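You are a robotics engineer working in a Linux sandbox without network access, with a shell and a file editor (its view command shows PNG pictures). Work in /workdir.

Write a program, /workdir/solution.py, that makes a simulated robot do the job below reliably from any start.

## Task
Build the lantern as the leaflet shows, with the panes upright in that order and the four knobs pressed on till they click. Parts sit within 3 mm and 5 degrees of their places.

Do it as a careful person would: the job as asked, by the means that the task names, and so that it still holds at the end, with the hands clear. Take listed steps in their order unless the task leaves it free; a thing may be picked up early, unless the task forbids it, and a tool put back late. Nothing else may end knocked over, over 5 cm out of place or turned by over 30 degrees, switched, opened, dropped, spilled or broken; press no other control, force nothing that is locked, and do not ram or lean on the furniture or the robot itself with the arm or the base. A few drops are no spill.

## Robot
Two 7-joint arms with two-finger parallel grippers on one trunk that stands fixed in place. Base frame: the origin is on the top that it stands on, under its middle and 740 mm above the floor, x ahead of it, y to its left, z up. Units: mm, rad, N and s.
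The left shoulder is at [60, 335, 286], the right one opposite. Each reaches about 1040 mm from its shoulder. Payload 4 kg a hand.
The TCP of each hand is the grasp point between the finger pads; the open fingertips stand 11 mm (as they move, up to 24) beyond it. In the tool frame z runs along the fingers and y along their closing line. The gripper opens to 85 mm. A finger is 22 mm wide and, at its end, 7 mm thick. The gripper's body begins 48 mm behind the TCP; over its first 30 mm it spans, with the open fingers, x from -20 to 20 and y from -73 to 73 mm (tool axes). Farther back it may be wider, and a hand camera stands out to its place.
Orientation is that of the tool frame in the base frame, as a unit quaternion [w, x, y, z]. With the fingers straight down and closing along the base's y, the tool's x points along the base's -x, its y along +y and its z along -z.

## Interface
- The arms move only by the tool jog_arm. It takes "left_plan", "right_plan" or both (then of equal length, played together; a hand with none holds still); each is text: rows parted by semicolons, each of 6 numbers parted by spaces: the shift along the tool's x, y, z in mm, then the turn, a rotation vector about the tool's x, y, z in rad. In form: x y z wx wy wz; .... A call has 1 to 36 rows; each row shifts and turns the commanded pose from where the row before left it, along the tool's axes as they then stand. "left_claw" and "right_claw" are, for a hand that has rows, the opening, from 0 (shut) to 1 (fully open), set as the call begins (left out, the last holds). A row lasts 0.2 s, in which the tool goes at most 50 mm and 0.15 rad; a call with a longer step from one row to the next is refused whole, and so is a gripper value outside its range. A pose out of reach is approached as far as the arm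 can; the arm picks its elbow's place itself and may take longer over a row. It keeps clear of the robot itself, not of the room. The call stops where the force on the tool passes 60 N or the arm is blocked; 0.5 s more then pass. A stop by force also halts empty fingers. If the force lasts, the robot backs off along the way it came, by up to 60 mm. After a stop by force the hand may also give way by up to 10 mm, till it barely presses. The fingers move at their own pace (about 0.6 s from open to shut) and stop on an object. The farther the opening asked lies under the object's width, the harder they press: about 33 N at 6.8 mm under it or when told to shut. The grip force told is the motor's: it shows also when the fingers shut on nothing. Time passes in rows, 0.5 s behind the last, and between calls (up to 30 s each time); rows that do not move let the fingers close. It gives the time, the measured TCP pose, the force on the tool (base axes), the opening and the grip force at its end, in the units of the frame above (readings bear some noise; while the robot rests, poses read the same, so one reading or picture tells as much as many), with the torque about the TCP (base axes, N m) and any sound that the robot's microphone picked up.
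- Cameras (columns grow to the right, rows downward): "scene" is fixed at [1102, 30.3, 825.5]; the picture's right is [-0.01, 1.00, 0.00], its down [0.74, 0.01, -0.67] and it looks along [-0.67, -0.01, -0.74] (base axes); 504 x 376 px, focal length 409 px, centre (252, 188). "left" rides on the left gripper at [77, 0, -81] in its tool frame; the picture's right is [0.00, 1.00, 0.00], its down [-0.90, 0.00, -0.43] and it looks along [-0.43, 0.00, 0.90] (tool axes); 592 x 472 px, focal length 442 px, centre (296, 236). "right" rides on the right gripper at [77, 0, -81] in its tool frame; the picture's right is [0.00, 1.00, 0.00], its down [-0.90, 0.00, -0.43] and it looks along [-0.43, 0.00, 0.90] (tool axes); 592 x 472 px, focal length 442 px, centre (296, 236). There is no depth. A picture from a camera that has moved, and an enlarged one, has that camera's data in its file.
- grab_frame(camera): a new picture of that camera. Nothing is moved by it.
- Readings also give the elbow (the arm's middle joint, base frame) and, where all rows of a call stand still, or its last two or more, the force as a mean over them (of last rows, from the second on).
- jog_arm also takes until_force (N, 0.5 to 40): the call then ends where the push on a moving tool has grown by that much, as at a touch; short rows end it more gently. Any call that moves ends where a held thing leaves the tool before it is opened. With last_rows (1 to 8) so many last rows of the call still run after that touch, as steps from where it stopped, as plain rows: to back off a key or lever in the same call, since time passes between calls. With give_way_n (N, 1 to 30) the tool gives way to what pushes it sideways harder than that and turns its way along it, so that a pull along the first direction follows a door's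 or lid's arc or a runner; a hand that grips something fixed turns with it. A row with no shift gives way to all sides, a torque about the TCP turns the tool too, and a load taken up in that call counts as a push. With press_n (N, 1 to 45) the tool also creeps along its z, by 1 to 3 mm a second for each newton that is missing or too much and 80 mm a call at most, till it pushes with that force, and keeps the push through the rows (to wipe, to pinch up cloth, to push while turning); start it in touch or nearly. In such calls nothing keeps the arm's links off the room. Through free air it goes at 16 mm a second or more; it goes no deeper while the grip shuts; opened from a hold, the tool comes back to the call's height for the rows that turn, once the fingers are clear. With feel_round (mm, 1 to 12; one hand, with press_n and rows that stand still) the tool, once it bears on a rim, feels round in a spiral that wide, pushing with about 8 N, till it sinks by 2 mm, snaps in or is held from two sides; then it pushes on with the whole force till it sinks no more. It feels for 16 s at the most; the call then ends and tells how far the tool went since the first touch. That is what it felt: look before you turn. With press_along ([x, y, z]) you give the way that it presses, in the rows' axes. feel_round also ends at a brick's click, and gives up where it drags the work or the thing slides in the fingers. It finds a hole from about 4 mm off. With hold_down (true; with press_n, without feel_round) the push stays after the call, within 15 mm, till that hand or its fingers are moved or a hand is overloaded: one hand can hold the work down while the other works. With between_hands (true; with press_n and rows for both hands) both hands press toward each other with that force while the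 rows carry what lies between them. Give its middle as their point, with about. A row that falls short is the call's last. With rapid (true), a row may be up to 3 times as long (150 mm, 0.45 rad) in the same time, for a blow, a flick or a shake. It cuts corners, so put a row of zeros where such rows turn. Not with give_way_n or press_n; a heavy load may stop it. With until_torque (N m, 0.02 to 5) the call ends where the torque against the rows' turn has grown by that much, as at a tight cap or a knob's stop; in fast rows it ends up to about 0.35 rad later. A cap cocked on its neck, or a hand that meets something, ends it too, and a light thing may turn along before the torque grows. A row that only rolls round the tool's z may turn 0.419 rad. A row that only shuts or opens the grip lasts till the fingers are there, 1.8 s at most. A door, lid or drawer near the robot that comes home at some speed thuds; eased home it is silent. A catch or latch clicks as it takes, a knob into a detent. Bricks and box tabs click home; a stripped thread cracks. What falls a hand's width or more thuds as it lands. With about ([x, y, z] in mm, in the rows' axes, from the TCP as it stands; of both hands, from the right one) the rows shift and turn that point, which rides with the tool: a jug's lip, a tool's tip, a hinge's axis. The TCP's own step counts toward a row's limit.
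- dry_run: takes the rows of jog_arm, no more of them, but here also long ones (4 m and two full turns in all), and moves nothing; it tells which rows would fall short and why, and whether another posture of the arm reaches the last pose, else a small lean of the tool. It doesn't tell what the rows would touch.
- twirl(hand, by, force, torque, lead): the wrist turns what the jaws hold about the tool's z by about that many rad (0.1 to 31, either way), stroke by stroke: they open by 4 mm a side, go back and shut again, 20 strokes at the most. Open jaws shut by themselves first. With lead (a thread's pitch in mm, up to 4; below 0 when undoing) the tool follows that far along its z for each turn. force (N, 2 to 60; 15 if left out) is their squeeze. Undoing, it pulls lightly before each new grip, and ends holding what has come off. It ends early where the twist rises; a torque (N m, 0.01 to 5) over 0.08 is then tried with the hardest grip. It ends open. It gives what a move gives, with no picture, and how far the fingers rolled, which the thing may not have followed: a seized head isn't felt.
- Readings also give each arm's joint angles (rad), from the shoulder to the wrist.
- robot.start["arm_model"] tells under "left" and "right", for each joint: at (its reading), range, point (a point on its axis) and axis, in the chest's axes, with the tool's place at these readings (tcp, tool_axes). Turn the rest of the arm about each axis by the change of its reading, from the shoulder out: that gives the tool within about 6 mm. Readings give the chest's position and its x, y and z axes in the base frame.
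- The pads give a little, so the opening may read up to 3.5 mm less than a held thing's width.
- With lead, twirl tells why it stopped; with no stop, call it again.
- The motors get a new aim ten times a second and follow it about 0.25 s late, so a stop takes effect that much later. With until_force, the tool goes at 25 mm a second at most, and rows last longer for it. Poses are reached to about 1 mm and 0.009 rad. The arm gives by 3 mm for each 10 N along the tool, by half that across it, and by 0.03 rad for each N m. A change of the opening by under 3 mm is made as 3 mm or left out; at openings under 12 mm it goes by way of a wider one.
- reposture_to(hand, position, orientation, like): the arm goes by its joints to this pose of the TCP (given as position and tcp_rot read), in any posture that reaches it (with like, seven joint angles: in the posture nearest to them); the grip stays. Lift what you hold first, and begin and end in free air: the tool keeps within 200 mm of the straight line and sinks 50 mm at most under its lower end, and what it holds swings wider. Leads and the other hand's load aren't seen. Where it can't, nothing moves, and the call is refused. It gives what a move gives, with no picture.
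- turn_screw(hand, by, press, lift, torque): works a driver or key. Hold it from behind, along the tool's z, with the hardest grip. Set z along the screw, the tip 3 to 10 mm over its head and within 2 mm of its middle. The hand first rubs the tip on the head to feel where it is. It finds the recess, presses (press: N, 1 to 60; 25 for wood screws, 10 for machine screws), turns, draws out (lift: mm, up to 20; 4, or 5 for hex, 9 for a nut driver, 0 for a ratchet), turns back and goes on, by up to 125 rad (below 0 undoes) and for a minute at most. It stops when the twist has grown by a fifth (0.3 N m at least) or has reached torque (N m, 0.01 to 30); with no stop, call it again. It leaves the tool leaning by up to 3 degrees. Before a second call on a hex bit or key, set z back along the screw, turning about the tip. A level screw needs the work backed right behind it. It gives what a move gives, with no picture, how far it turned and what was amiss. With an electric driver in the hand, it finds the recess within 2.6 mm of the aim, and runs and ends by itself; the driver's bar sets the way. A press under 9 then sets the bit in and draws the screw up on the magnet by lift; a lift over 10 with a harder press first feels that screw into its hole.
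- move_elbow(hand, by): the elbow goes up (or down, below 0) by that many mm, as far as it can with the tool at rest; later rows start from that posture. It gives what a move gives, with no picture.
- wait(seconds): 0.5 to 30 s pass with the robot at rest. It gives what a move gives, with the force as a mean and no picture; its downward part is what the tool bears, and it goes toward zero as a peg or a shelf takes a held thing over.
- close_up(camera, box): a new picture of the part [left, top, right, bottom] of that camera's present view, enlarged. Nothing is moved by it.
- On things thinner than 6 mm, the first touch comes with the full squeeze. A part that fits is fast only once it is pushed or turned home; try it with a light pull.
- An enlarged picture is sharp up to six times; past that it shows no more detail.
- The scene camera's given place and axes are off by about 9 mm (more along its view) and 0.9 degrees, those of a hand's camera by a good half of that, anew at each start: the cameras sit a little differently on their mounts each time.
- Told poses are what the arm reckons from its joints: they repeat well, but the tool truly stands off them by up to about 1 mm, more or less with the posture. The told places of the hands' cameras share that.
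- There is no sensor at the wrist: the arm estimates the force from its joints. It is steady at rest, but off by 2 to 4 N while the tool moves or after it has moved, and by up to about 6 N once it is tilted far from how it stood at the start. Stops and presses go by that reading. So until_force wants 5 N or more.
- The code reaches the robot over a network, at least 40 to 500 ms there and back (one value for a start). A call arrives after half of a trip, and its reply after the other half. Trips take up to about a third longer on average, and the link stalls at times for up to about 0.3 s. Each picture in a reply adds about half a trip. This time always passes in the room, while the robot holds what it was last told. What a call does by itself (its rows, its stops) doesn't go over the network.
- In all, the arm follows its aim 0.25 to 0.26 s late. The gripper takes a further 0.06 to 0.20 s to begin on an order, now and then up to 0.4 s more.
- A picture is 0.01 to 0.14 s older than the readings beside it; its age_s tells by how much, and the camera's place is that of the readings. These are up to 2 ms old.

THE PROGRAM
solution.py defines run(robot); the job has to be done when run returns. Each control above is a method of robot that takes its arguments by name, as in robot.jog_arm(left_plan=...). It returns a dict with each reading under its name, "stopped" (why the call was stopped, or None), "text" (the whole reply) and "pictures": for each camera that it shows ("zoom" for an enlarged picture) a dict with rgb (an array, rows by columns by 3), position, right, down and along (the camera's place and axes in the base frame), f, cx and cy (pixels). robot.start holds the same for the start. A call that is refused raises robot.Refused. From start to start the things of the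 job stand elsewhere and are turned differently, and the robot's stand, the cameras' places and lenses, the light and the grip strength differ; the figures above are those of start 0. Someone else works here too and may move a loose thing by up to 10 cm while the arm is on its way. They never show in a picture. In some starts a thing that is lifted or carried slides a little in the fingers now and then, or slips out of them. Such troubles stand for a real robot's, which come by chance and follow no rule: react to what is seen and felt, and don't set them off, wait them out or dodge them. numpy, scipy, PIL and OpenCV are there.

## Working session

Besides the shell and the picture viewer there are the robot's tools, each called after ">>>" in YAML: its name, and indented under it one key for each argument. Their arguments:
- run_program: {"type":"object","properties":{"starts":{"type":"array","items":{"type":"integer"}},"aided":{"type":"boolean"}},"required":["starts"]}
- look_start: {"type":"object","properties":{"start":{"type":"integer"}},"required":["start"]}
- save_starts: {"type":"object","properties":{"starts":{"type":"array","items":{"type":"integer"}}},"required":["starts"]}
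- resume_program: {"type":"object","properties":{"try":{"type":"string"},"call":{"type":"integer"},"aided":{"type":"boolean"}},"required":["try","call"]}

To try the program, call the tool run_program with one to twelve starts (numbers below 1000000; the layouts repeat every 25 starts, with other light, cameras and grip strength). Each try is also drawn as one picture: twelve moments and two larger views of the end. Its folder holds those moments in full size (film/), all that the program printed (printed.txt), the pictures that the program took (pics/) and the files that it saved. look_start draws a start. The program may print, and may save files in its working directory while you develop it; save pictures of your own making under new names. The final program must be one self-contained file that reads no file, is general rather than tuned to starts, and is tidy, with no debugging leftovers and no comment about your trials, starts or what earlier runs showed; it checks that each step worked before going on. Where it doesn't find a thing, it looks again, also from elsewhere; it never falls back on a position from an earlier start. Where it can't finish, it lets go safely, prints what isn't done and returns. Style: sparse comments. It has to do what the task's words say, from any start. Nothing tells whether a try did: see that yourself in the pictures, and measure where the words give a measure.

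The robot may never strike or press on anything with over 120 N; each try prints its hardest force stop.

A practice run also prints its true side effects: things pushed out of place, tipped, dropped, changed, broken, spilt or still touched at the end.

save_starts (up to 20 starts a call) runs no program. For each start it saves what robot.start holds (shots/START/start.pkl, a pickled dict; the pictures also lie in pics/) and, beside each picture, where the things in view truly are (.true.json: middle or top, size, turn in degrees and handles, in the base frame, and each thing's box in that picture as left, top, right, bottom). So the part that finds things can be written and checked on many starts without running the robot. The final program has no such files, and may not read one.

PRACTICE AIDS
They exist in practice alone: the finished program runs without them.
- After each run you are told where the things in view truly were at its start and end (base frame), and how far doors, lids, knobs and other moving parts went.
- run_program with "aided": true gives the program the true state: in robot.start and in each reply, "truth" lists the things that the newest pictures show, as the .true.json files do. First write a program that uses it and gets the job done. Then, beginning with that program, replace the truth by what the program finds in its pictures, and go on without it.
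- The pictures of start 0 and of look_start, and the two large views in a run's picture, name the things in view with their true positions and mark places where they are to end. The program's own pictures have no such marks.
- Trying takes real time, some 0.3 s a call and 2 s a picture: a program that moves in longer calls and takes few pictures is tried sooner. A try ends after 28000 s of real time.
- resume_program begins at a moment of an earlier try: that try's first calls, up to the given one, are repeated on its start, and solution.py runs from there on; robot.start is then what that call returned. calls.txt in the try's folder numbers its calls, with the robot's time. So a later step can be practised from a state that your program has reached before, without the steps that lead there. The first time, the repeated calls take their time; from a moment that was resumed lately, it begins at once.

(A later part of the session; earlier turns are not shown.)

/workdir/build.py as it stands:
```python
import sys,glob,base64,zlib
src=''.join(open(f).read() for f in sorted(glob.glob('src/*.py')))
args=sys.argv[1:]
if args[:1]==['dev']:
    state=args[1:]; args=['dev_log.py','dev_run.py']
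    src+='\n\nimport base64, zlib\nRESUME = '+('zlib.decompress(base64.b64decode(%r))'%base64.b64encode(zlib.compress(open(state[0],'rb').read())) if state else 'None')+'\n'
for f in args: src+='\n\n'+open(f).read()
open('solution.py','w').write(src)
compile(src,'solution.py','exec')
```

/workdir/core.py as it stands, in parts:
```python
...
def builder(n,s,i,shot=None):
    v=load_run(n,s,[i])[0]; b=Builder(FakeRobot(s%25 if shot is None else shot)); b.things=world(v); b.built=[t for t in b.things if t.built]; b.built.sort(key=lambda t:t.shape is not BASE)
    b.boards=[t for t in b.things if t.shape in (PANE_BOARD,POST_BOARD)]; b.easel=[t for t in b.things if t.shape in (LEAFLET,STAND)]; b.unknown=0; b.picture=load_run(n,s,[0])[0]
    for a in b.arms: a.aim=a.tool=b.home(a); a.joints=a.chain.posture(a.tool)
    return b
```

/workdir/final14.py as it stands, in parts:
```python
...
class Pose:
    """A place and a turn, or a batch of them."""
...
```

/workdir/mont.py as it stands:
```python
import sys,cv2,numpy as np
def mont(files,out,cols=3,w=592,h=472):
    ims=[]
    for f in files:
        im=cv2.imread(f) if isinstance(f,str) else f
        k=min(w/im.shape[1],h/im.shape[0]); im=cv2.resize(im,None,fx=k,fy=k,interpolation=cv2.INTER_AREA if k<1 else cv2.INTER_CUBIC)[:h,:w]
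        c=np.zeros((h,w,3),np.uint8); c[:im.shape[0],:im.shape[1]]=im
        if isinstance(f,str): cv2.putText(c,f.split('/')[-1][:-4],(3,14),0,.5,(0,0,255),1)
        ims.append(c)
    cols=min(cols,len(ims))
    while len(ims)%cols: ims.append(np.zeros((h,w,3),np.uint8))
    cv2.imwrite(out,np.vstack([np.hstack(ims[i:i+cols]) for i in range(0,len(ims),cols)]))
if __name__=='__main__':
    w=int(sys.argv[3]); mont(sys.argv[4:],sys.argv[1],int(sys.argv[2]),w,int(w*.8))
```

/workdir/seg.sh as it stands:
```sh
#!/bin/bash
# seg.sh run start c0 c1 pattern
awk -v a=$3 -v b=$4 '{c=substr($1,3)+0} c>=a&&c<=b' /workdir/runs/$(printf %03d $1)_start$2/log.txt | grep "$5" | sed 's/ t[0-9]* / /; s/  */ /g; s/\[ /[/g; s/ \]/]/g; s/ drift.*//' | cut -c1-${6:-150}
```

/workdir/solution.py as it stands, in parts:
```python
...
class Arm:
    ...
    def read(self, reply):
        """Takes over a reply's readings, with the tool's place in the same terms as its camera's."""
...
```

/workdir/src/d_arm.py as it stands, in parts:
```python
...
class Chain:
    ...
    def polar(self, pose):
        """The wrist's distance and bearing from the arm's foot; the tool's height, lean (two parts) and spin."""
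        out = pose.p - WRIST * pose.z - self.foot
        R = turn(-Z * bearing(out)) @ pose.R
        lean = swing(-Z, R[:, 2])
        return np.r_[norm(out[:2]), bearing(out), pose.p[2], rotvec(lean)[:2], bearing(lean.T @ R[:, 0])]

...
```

View /workdir/runs/049_start241/film.png

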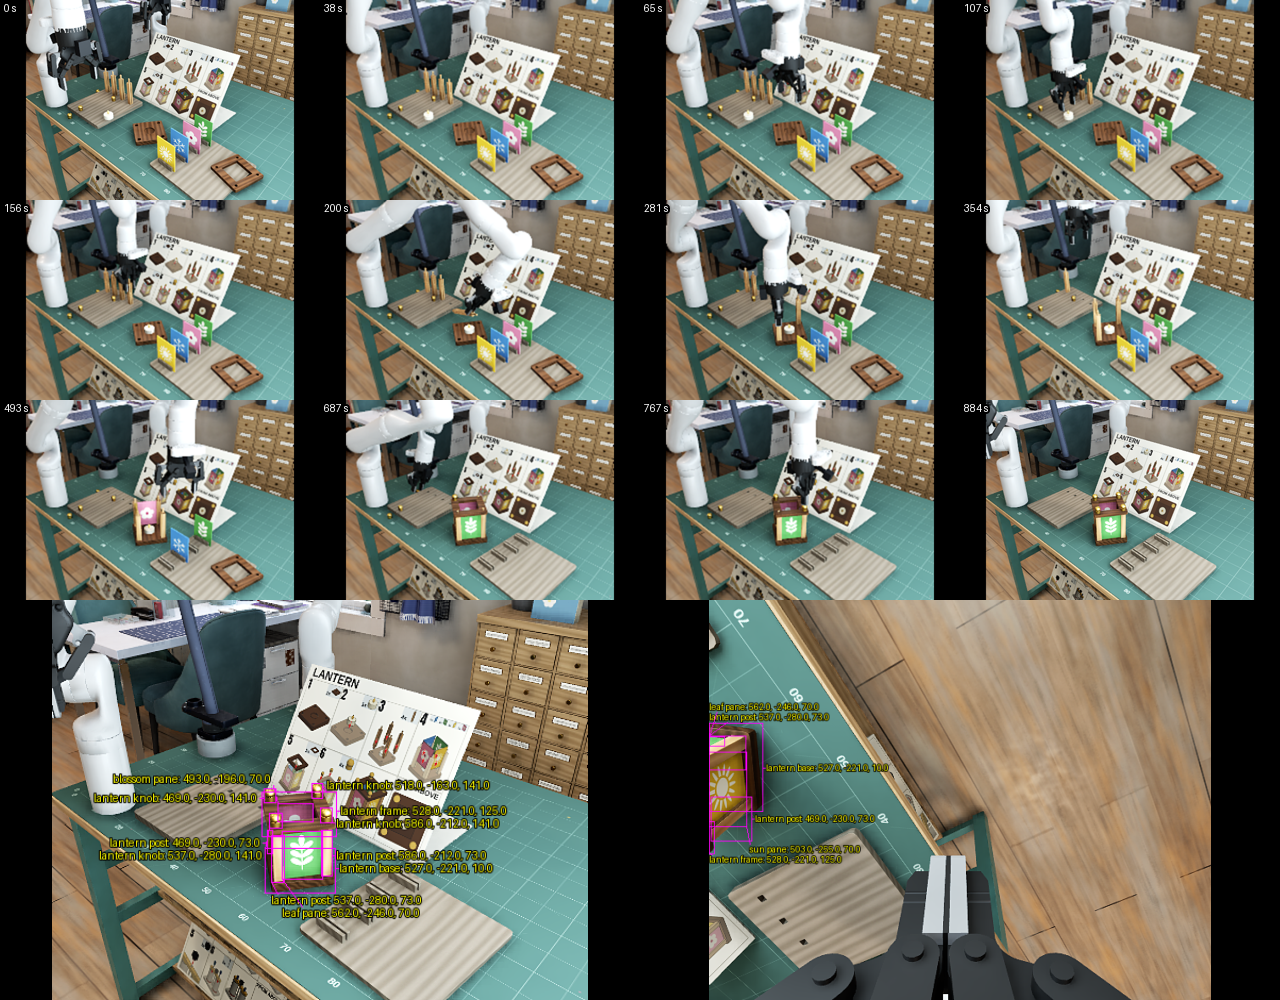

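```bash
cd /workdir; grep "PUT" runs/049_start241/log.txt | grep snow | cut -c1-200; cat pm.py; ls runs/049_start241/pics | tail -5; grep -n "v1[12][0-9]\]" runs/049_start241/log.txt | grep "PUT\|STATE" | cut -c1-120; ./seg.sh 49 231 575 600 "." 220; tail -14 runs/049_start231/calls.txt
```

```text
[c369 t570 v111] PUT True snowflake pane c[ 552.  -186.9   69.9] yaw144.0 lean0.2/85 [ 0.04 -0.27  0.12] [ 0.2   0.12 -0.05]
# pm.py rundir cols width first last [step] -> v/a.png montage of the program's own pictures
import sys,glob,cv2,json,numpy as np
from mont import mont
d,cols,w,a,b=sys.argv[1],*map(int,sys.argv[2:6]); step=int(sys.argv[6]) if len(sys.argv)>6 else 1
F=sorted(glob.glob(f'runs/{d}/pics/*.png'),key=lambda f:int(f.split('/')[-1].split('_')[0])); ims=[]
for f in [f for f in F if a<=int(f.split('/')[-1].split('_')[0])<=b][::step]:
    im=cv2.imread(f); j=json.load(open(f[:-3]+'json'))
    cv2.putText(im,f.split('/')[-1][:-4]+' '+str(np.round(j['position']).astype(int)),(3,28),0,.9,(255,0,255),2); ims.append(im)
mont(ims,'v/a.png',cols,w,int(w*.8)); print(len(ims))
638_zoom.png
642_right.json
642_right.png
643_zoom.json
643_zoom.png
194:[c369 t570 v111] PUT True snowflake pane c[ 552.  -186.9   69.9] yaw144.0 lean0.2/85 [ 0.04 -0.27  0.12] [ 0.2   0.1
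195:[c369 t570 v111] STATE 10
214:[c402 t612 v122] PUT True frame c[ 526.9 -220.7  124.7] yaw144.2 lean0.1/-105 [ 0.11 -0.42 -0.19] [-0.05 -0.02  0.03
215:[c402 t612 v122] STATE 11
[c575 v175] watch 2 base c[439.8 56.4 10.8] yaw22.2 lean0.0/0 [0.65, 0.72]
[c575 v175] PUT True knob c[494.7 33.6 143.3] yaw-128.1 lean0.7/-158 [-0.1 0.23 1.52] [0.33 0.58 -0.27]
[c575 v175] STATE 15
[c579 v177] watch 2 base c[439.6 56.2 11.] yaw22.1 lean0.0/0 [0.61, 0.73]
[c580 v177] jog_arm stopped in row 16 (right hand): touch []
[c581 v177] pressed 25 [496.24 36.16 177.31] [-3.2, -0.1, 24.1] 0.0
[c582 v177] jog_arm None ['heard: snap']
[c582 v177] pressed 35 [497.14 36.56 176.11] [-1.4, -2.3, 35.5] 0.0
[c585 v179] watch 2 base c[439.6 56.1 10.4] yaw22.1 lean0.0/0 [0.62, 0.71]
[c585 v179] PRESSED True
[c590 v179] TROUBLE the right arm did not arrive (None)
[c592 v179] END cpu 124.630853348
579 992.5 s close_up
580 996.8 s jog_arm
581 998.6 s jog_arm
582 1000.5 s jog_arm
583 1002.8 s jog_arm
584 1003.0 s close_up
585 1003.2 s close_up
586 1003.9 s dry_run
587 1011.8 s jog_arm
588 1013.5 s jog_arm
589 1013.8 s dry_run
590 1016.0 s jog_arm
591 1016.2 s dry_run
592 1017.9 s jog_arm
```

```bash
cd /workdir; cat show.py | head -20; python3 show.py 49 241 3 420 110,111,120,121,184,185; python3 - <<'E'
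from tpocket import *
import pickle
S=pickle.load(open(sorted(glob.glob('runs/049_start231/state*.pkl'))[-1],'rb'))
b=builder(49,231,179)
a=b.arms[0]; print(a.chain.polar(b.berths[a]), b.berths[a].p, S['arms'][0][-1]['right_joint angles'], a.chain.polar(Pose(*b.arm.__dict__.get('x',(S['arms'][0][4],S['arms'][0][5])))))
E
```

```text
# show.py run start cols width views... (view[:worldview]; 'n-' = no overlay)
from core import *
n,s,cols,w=map(int,sys.argv[1:5]); ims=[]
for a in sys.argv[5:]:
    i=int(a.rstrip('-').split(':')[0]); v=load_run(n,s,[i])[0]
    j=int(a.split(':')[1]) if ':' in a else i
    u=load_run(n,s,[j])[0]
    if u.camera.name==v.camera.name: v.camera.mount=u.mount
    im=draw(v,[] if a.endswith('-') else world(u),k=max(1,w/v.size[0])); cv2.putText(im,a,(3,16),0,.6,(255,0,255),2); ims.append(im)
mont(ims,'v/a.png',cols,w,int(w*.8))
[450.   -0.5 400.    0.    0.   -0. ] [ 454.81 -545.64  400.  ] [0.552, 1.038, -0.661, 0.641, 0.553, 1.833, -0.023] [661.35   0.73 207.43  -0.05   0.26   0.18]Traceback (most recent call last):
  File "/workdir/show.py", line 5, in <module>
    i=int(a.rstrip('-').split(':')[0]); v=load_run(n,s,[i])[0]
ValueError: invalid literal for int() with base 10: '110,111,120,121,184,185'
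```

View /workdir/runs/049_start231/film.png

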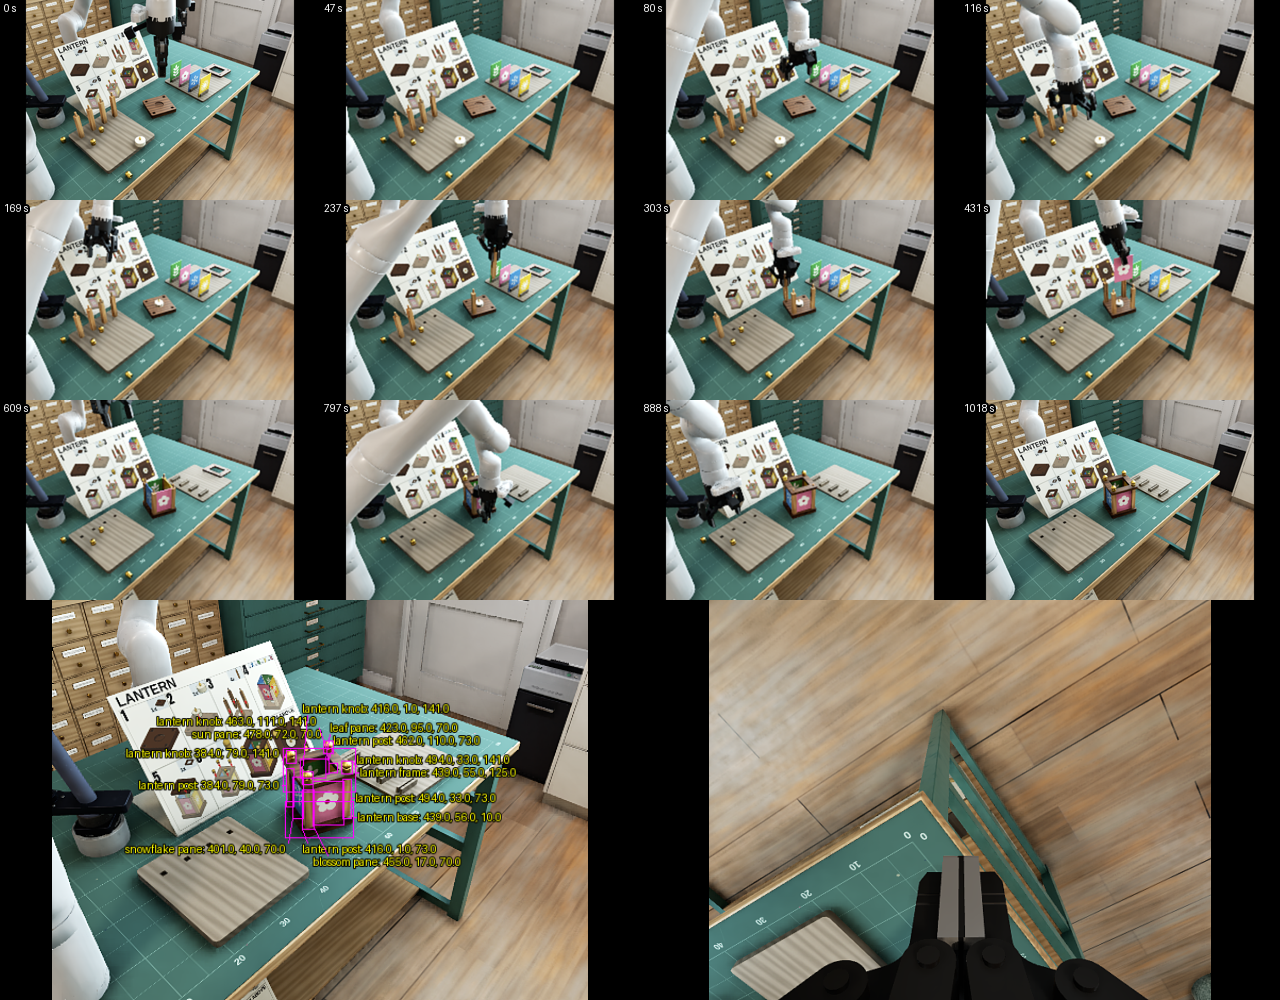

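```bash
cd /workdir; python3 show.py 49 241 3 420 110- 111- 120- 121- 184- 185-
```

```text
(no output)
```

View /workdir/v/a.png

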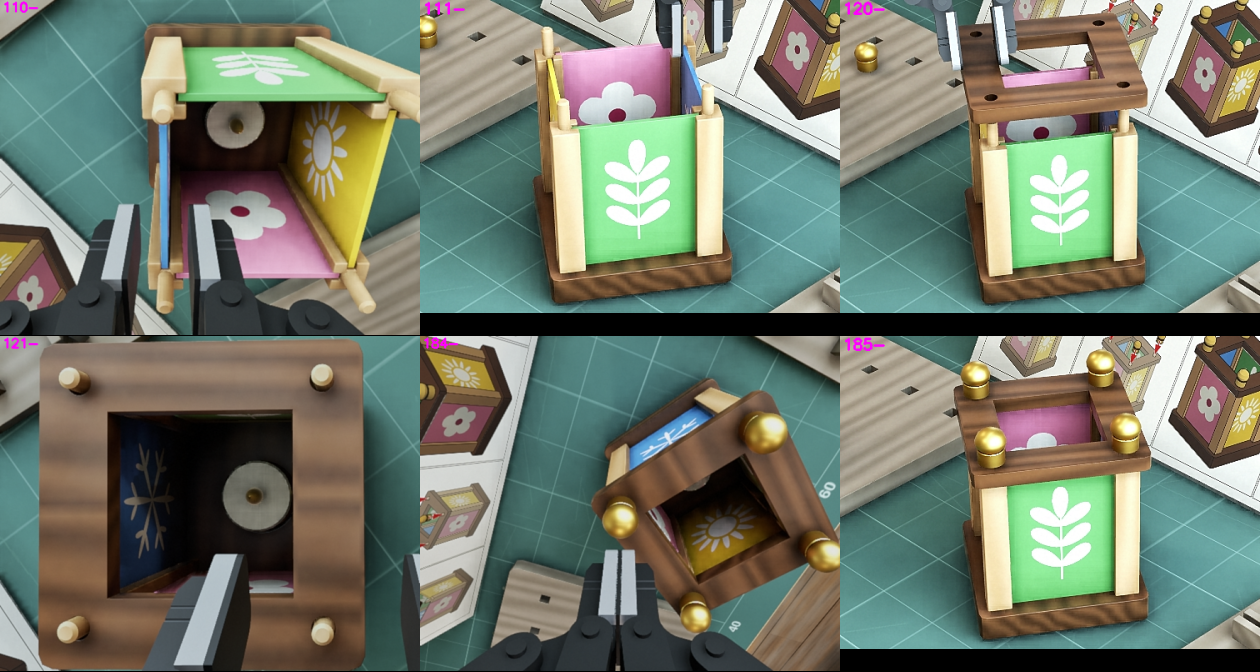

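```bash
cd /workdir; python3 build.py; cp solution.py final17.py; wc solution.py; awk 'length>140' solution.py | wc -l; python3 -m pyflakes solution.py 2>&1 | head; python3 - <<'E'
import ast,re,collections
s=open('solution.py').read(); t=ast.parse(s)
names=collections.Counter(re.findall(r'[A-Za-z_][A-Za-z_0-9]*',s))
defs=[n.name for n in ast.walk(t) if isinstance(n,(ast.FunctionDef,ast.ClassDef))]+[x.id for n in ast.walk(t) if isinstance(n,ast.Assign) for tg in n.targets for x in ast.walk(tg) if isinstance(x,ast.Name)]+[x.attr for n in ast.walk(t) if isinstance(n,ast.Assign) for tg in n.targets for x in ast.walk(tg) if isinstance(x,ast.Attribute)]
print('once:',sorted({d for d in defs if names[d]<2}))
for f in ast.walk(t):
    if isinstance(f,ast.FunctionDef):
        st={x.id for x in ast.walk(f) if isinstance(x,ast.Name) and isinstance(x.ctx,ast.Store)}|{a.arg for a in f.args.args}
        ld={x.id for x in ast.walk(f) if isinstance(x,ast.Name) and isinstance(x.ctx,ast.Load)}
        if st-ld-{'_','self'}: print(f.name,st-ld)
E
grep -n "open(\|print(\|pickle\|import " solution.py; grep -n "#" solution.py | cut -c1-170
```

```text
  2199  14084 111756 solution.py
0
python3.13: No module named pyflakes
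once: ['__getitem__', '__matmul__', 'run']
2:import copy
3:import itertools
4:from collections import namedtuple
5:from functools import lru_cache
7:import cv2
8:import numpy as np
9:from scipy import ndimage
10:from scipy.optimize import least_squares
11:from scipy.spatial import ConvexHull
12:from scipy.spatial.transform import Rotation
2192:        print('The lantern is built.')
2195:        print(f'Not done: {mishap}. Still to be mounted: {", ".join(left) or "nothing"}.')
2199:        print(f'The arm was not parked: {trouble}.')
25:# ---------------------------------------------------------------- geometry
193:# Edges are rows of a point and the edge's direction there.
236:# ---------------------------------------------------------------- the kit
326:# In the leaflet's order, anticlockwise from above.
329:# Spots (x, z) of a motif that are white, while those half a turn round are coloured. The other motifs have no top.
350:LEAFLET.cues['paper', -0.7] = rng.uniform((15, 30, 0), (190, 100, 0), (150, 3))  # its two dark figures
357:# Where the parts belong, in the base's frame.
364:# ---------------------------------------------------------------- seeing
366:# Hue (degrees) and saturation: no, full, full and no membership; then the least brightness.
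380:MAT = np.array([0.63, 1.0, 0.97])  # the mat's colour, by which each camera's cast is measured
387:        self.mount = Pose()  # where it truly sits, relative to its told place
746:# ---------------------------------------------------------------- the arms
923:        self.load = self.grip = None  # the thing held, and its pose in the tool's frame
926:        self.clicks = 0  # catches heard to take, less those heard to let go
927:        self.knocks = 0  # ways that were thought free and were not
928:        self.drifts = [np.zeros(3)]  # how far the tool lately stood off its aim
1122:# ---------------------------------------------------------------- finding things
1192:        self.things, self.built, self.boards, self.easel = [], [], [], []  # the easel is the leaflet and its stand
1193:        self.picture, self.views = None, []  # of the whole table, and of the thing last inspected
1194:        self.unknown = 280.0  # how high things may stand that have not been found yet
1339:        # Glare can bleach a thing; then its edges have to speak for it, or the scene camera.
1514:# ---------------------------------------------------------------- planning a grasp
1516:Grasp = namedtuple('Grasp', 'hand width exact')  # hand: the tool in the part's frame
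1548:        side_on = abs((exact.hand @ LENS.p)[:, 2] - 13) < 28  # from there its distance and lean are hard to see
1582:        self.solids = solids  # for each arm, what it has to keep clear of
1670:# ---------------------------------------------------------------- building
1672:PATIENCE = 3600.0  # s
1674:SLACK = 2.0  # how far over its rest a part may be let go
1675:SLIDE = 38.0  # a pane that is held by its edges slides the rest of the way down its grooves
1676:# The leans (degrees) at which a round part may be set down for a new grasp, each with the cost of the work then left.
1699:        self.mishaps = (Trouble, robot.Refused, ValueError)  # the last from a fit with too little to go on
1701:        self.taken, self.failures = [], []  # poses of the tool with the present part
1796:        if self.spurned.count(part) % 4 == 3:  # perhaps it only looks like one
1822:        if part.centre[2] > 50 and self.by_lantern(part, 180):  # it may be mounted, on a lantern that was moved
1912:            growth = (fingertip(grasp.width) - fingertip(opening)) * goal.z  # the fingers lengthen as they shut
1973:        if max(share for share, _ in results) < 0.66:  # it may have slid far between the pads
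1982:        if part.shape is KNOB and norm(np.cross(off, sight)) < 1.5:  # too small for its distance to be seen well
2083:        if part.shape is POST and 4 < part.pose.p[2] - target.p[2] < depth - 0.5:  # caught on the hole's chamfer
```

```bash
cd /workdir; cat src/a_geom.py | head -40; cat src/b_shapes.py
```

```text
"""Builds the lantern kit: tealight, posts, panes, frame and knobs. Units: mm, rad, N."""
import copy
import itertools
from collections import namedtuple
from functools import lru_cache

import cv2
import numpy as np
from scipy import ndimage
from scipy.optimize import least_squares
from scipy.spatial import ConvexHull
from scipy.spatial.transform import Rotation

X, Y, Z = np.eye(3)
DEG = np.pi / 180
CORNERS = np.array([(-1, -1), (1, -1), (1, 1), (-1, 1)], float)
norm = np.linalg.norm
rng = np.random.default_rng(0)


class Trouble(Exception):
    """A step did not work; it may be tried again."""


# ---------------------------------------------------------------- geometry

def unit(v):
    return v / np.maximum(norm(v, axis=-1, keepdims=True), 1e-9)


def turn(vector):
    return cv2.Rodrigues(np.array(vector, float))[0]


def rotvec(R):
    return cv2.Rodrigues(np.ascontiguousarray(R))[0].ravel()


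def heading(angle):
    return np.array([np.cos(angle), np.sin(angle), 0.0])


# ---------------------------------------------------------------- the kit

class Shape:
    """What a thing is made of: solids, sharp edges, turned surfaces, and points that have or lack its colour."""

    def __init__(self, name, colour, solids, edges, lathes=(), halo=(7, 7, 7), cues=None):
        self.name, self.colour, self.solids, self.lathes = name, colour, solids, lathes
        self.edges = np.vstack(edges)
        self.hull = np.vstack([self.edges] + [ring(r, z)[::3] for profile in lathes for r, z in profile])[:, :3]
        cube = np.array(list(itertools.product((-1, 1), repeat=3)))
        self.corners = np.vstack([s.pose @ (cube * s.half) for s in solids])
        low, high = self.corners.min(0), self.corners.max(0)
        self.centre, self.radius = (low + high) / 2, norm(high - low) / 2
        if cues is None:
            cloud = rng.uniform(low - halo, high + halo, (20000, 3))
            gap = np.min([s.distance(cloud) for s in solids], axis=0) / max(halo)
            cues = {(colour, 1): cloud[gap < 0][:150], (colour, -1): cloud[(gap > 0.5) & (gap < 1)][:150]}
        self.cues, self.inside = cues, cues[colour, 1]

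    def outline(self, eye):
        return np.vstack([self.edges] + [contour(profile, eye) for profile in self.lathes])


class Thing:
    def __init__(self, shape, pose):
        self.shape, self.pose = shape, pose

    centre = property(lambda self: self.pose @ self.shape.centre)
    corners = property(lambda self: self.pose @ self.shape.corners)
    solids = property(lambda self: [s.at(self.pose) for s in self.shape.solids])
    lean = property(lambda self: between(self.pose.z, Z))


def solids_of(things):
    return [s for thing in things for s in thing.solids]


def copies(things, change=Pose()):
    return [Thing(t.shape, change @ t.pose) for t in things]


def displace(things, change):
    for thing in things:
        thing.pose = change @ thing.pose


def assembly(name, colour, things):
    keys = sorted({key for t in things for key in t.shape.cues})
    cues = {key: rng.permutation(np.vstack([t.pose @ t.shape.cues[key] for t in things if key in t.shape.cues]))
            for key in keys}
    edges = [moved(t.shape.edges[::4 if k else 1], t.pose) for k, t in enumerate(things)]
    return Shape(name, colour, solids_of(things), edges, cues=cues)


def pane(name, colour):
    rim = CORNERS * (37.5, 1.5)
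    return Shape(name, colour, [box((-37.5, -1.5, 0), (37.5, 1.5, 99))],
                 [loop(rim, z, 4) for z in (0, 99)] + [line((*c, 0), (*c, 99), 4) for c in rim]
                 + [line((x, -1.2, z), (x, 1.2, z), 0.4) for x in (-37.5, 37.5) for z in (0, 99)], halo=(12, 0, 12))


PITCH, DECK, TENON, BODY, PIN, FRAME_THICK, RECESS = 42.0, 20.0, 12.0, 100.0, 118.0, 10.0, 4.0
QUARTERS = spins(4)

BASE = Shape('base', 'brown', [box((-56, -56, 0), (56, 56, DECK - 0.6))],
             [square(55.7, DECK, 6), square(56, 0, 12), ring(19.4, DECK - 0.5)]
             + [square(5.4, DECK - 0.6, 1.5, c * PITCH) for c in CORNERS], halo=(14, 14, 0))

SECTION = np.array([(-8, -8), (8, -8), (8, -2.15), (4, -2.15), (4, 2.15), (8, 2.15), (8, 8),
                    (2.15, 8), (2.15, 4), (-2.15, 4), (-2.15, 8), (-8, 8)]).clip(-7.92, 7.92)
POST = Shape('post', 'tan',
             [box((-7.92, -7.92, 0), (x, y, BODY)) for x, y in ((7.92, -2.15), (4, 4), (-2.15, 7.92))]
             + [box((2.15, 2.15, 0), (7.92, 7.92, BODY)), box((-5, -5, -TENON), (5, 5, 0)), rod(3.5, BODY, PIN - 1.2)],
             [loop(SECTION, 0, 1.5), loop(SECTION, BODY, 1), square(5, -TENON, 1), ring(2.3, PIN)]
             + [line((*c, 0), (*c, BODY), 5) for c in SECTION if abs(c).max() > 7],
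             [[(3.5, BODY), (3.5, PIN - 1.2), (2.3, PIN)]])

FRAME = Shape('frame', 'brown',
              [box((-56, 32, 0), (56, 56, FRAME_THICK)).at(quarter) for quarter in QUARTERS],
              [square(half, z, step) for half in (56, 32) for z, step in ((0, 8), (FRAME_THICK, 4))]
              + [ring(4.1, FRAME_THICK, c * PITCH) for c in CORNERS], halo=(12, 12, 0))

TEALIGHT = Shape('tealight', 'white', [rod(18.3, 0.2, 15.8), rod(3, 16, 30)], [ring(18.3, 0.2), ring(18.3, 15.8)],
                 [[(18.5, 0), (18.5, 16)], [(1.8, 17), (4.4, 22), (3.2, 29), (0.1, 35)]])

KNOB_HEIGHT = 22.0
KNOB = Shape('knob', 'gold', [rod(8.2, 0, 8.9), rod(9.2, 11.3, 15), rod(7.7, 10, 18.9), rod(4, 18, 21.4)],
             [ring(8.25, 0.1), ring(4.6, 0), ring(8.2, 9.1)],
             [[(8.5, 0.5), (8.5, 8.7)], [(7.9, 9.4), (9.2, 11.3), (9.7, 14.1), (7.9, 18.9), (4.1, 21.5), (0.1, 22)]], halo=(5, 5, 5))

# In the leaflet's order, anticlockwise from above.
PANES = [pane('blossom pane', 'pink'), pane('sun pane', 'yellow'), pane('leaf pane', 'green'), pane('snowflake pane', 'blue')]

# Spots (x, z) of a motif that are white, while those half a turn round are coloured. The other motifs have no top.
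MARKS = {PANES[0]: [(0, 70), (0, 73), (22, 55), (14, 32)], PANES[2]: [(2, 75), (2, 79), (2, 82), (15, 69)]}
UPENDED = Pose(2 * PANES[0].centre) @ tilted(180)

HOLES = [Pose((x, 75, 16)) for x in (-78, -26, 26, 78)]
POST_BOARD = Shape('post board', 'board', [box((-110, -120, 0), (110, 120, 16))],
                   [loop(CORNERS * (110, 120), z, 5) for z in (0, 16)] + [moved(square(5.5, 0, 1.5), hole) for hole in HOLES],
                   halo=(20, 20, 0))
POST_RACK = assembly('post rack', 'tan', [Thing(POST_BOARD, Pose())] + [Thing(POST, hole) for hole in HOLES])

SLOTS = [Pose((-75, y, 9)) for y in (-87, -29, 29, 87)]
PANE_BOARD = Shape('pane board', 'board', [box((-120, -120, 0), (120, 120, 9))]
                   + [box((-30, 2 * s, 0), (30, 8 * s, 16)).at(slot) for slot in SLOTS for s in (-1, 1)],
                   [square(120, z, 5) for z in (0, 9)]
                   + [moved(loop(CORNERS * (30, 3) + (0, y), 16, 4), slot) for slot in SLOTS for y in (-5, 5)], halo=(20, 20, 0))
PANE_RACK = assembly('pane rack', 'stained', [Thing(PANE_BOARD, Pose())] + [Thing(pane('pane', 'stained'), s) for s in SLOTS])

LEAFLET = Shape('leaflet', 'paper', [box((-210, 0, -3), (210, 297, 0))],
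                [loop(CORNERS * (210, 148.5) + (0, 148.5), 0, 10)], halo=(30, 30, 0))
LEAFLET_REST = Pose((0, 0, 2), turn(X * 62 * DEG))
LEAFLET.cues['paper', 0.6] = rng.uniform((-210, 0, 0), (210, 297, 0), (150, 3))
LEAFLET.cues['paper', -0.7] = rng.uniform((15, 30, 0), (190, 100, 0), (150, 3))  # its two dark figures
STAND = Shape('stand', 'board', [box((-210, 0, 0), (210, 190, 3))]
              + [box((x - 2, 32 * k, 60 * k - 60), (x + 2, 205 - 26 * k, 60 * k)) for x in (-126, 126) for k in (1, 2, 3)],
              [loop(CORNERS * (210, 95) + (0, 95), 3, 10)] + [line((x, 179.5, 3), (x, 103, 180), 10) for x in (-126, 126)])

STEPS = [TEALIGHT] + [POST] * 4 + PANES + [FRAME] + [KNOB] * 4

# Where the parts belong, in the base's frame.
POST_SEATS = [q @ Pose((-PITCH, -PITCH, DECK)) for q in QUARTERS]
PANE_SEATS = [q @ Pose((0, -PITCH, DECK)) for q in QUARTERS]
KNOB_SEATS = [seat.shifted(Z * (BODY + FRAME_THICK)) for seat in POST_SEATS]
TEALIGHT_SEAT = Pose(Z * (DECK - RECESS))
```

```bash
cd /workdir; cmp solution.py final17.py
```

```text
(no output)
```

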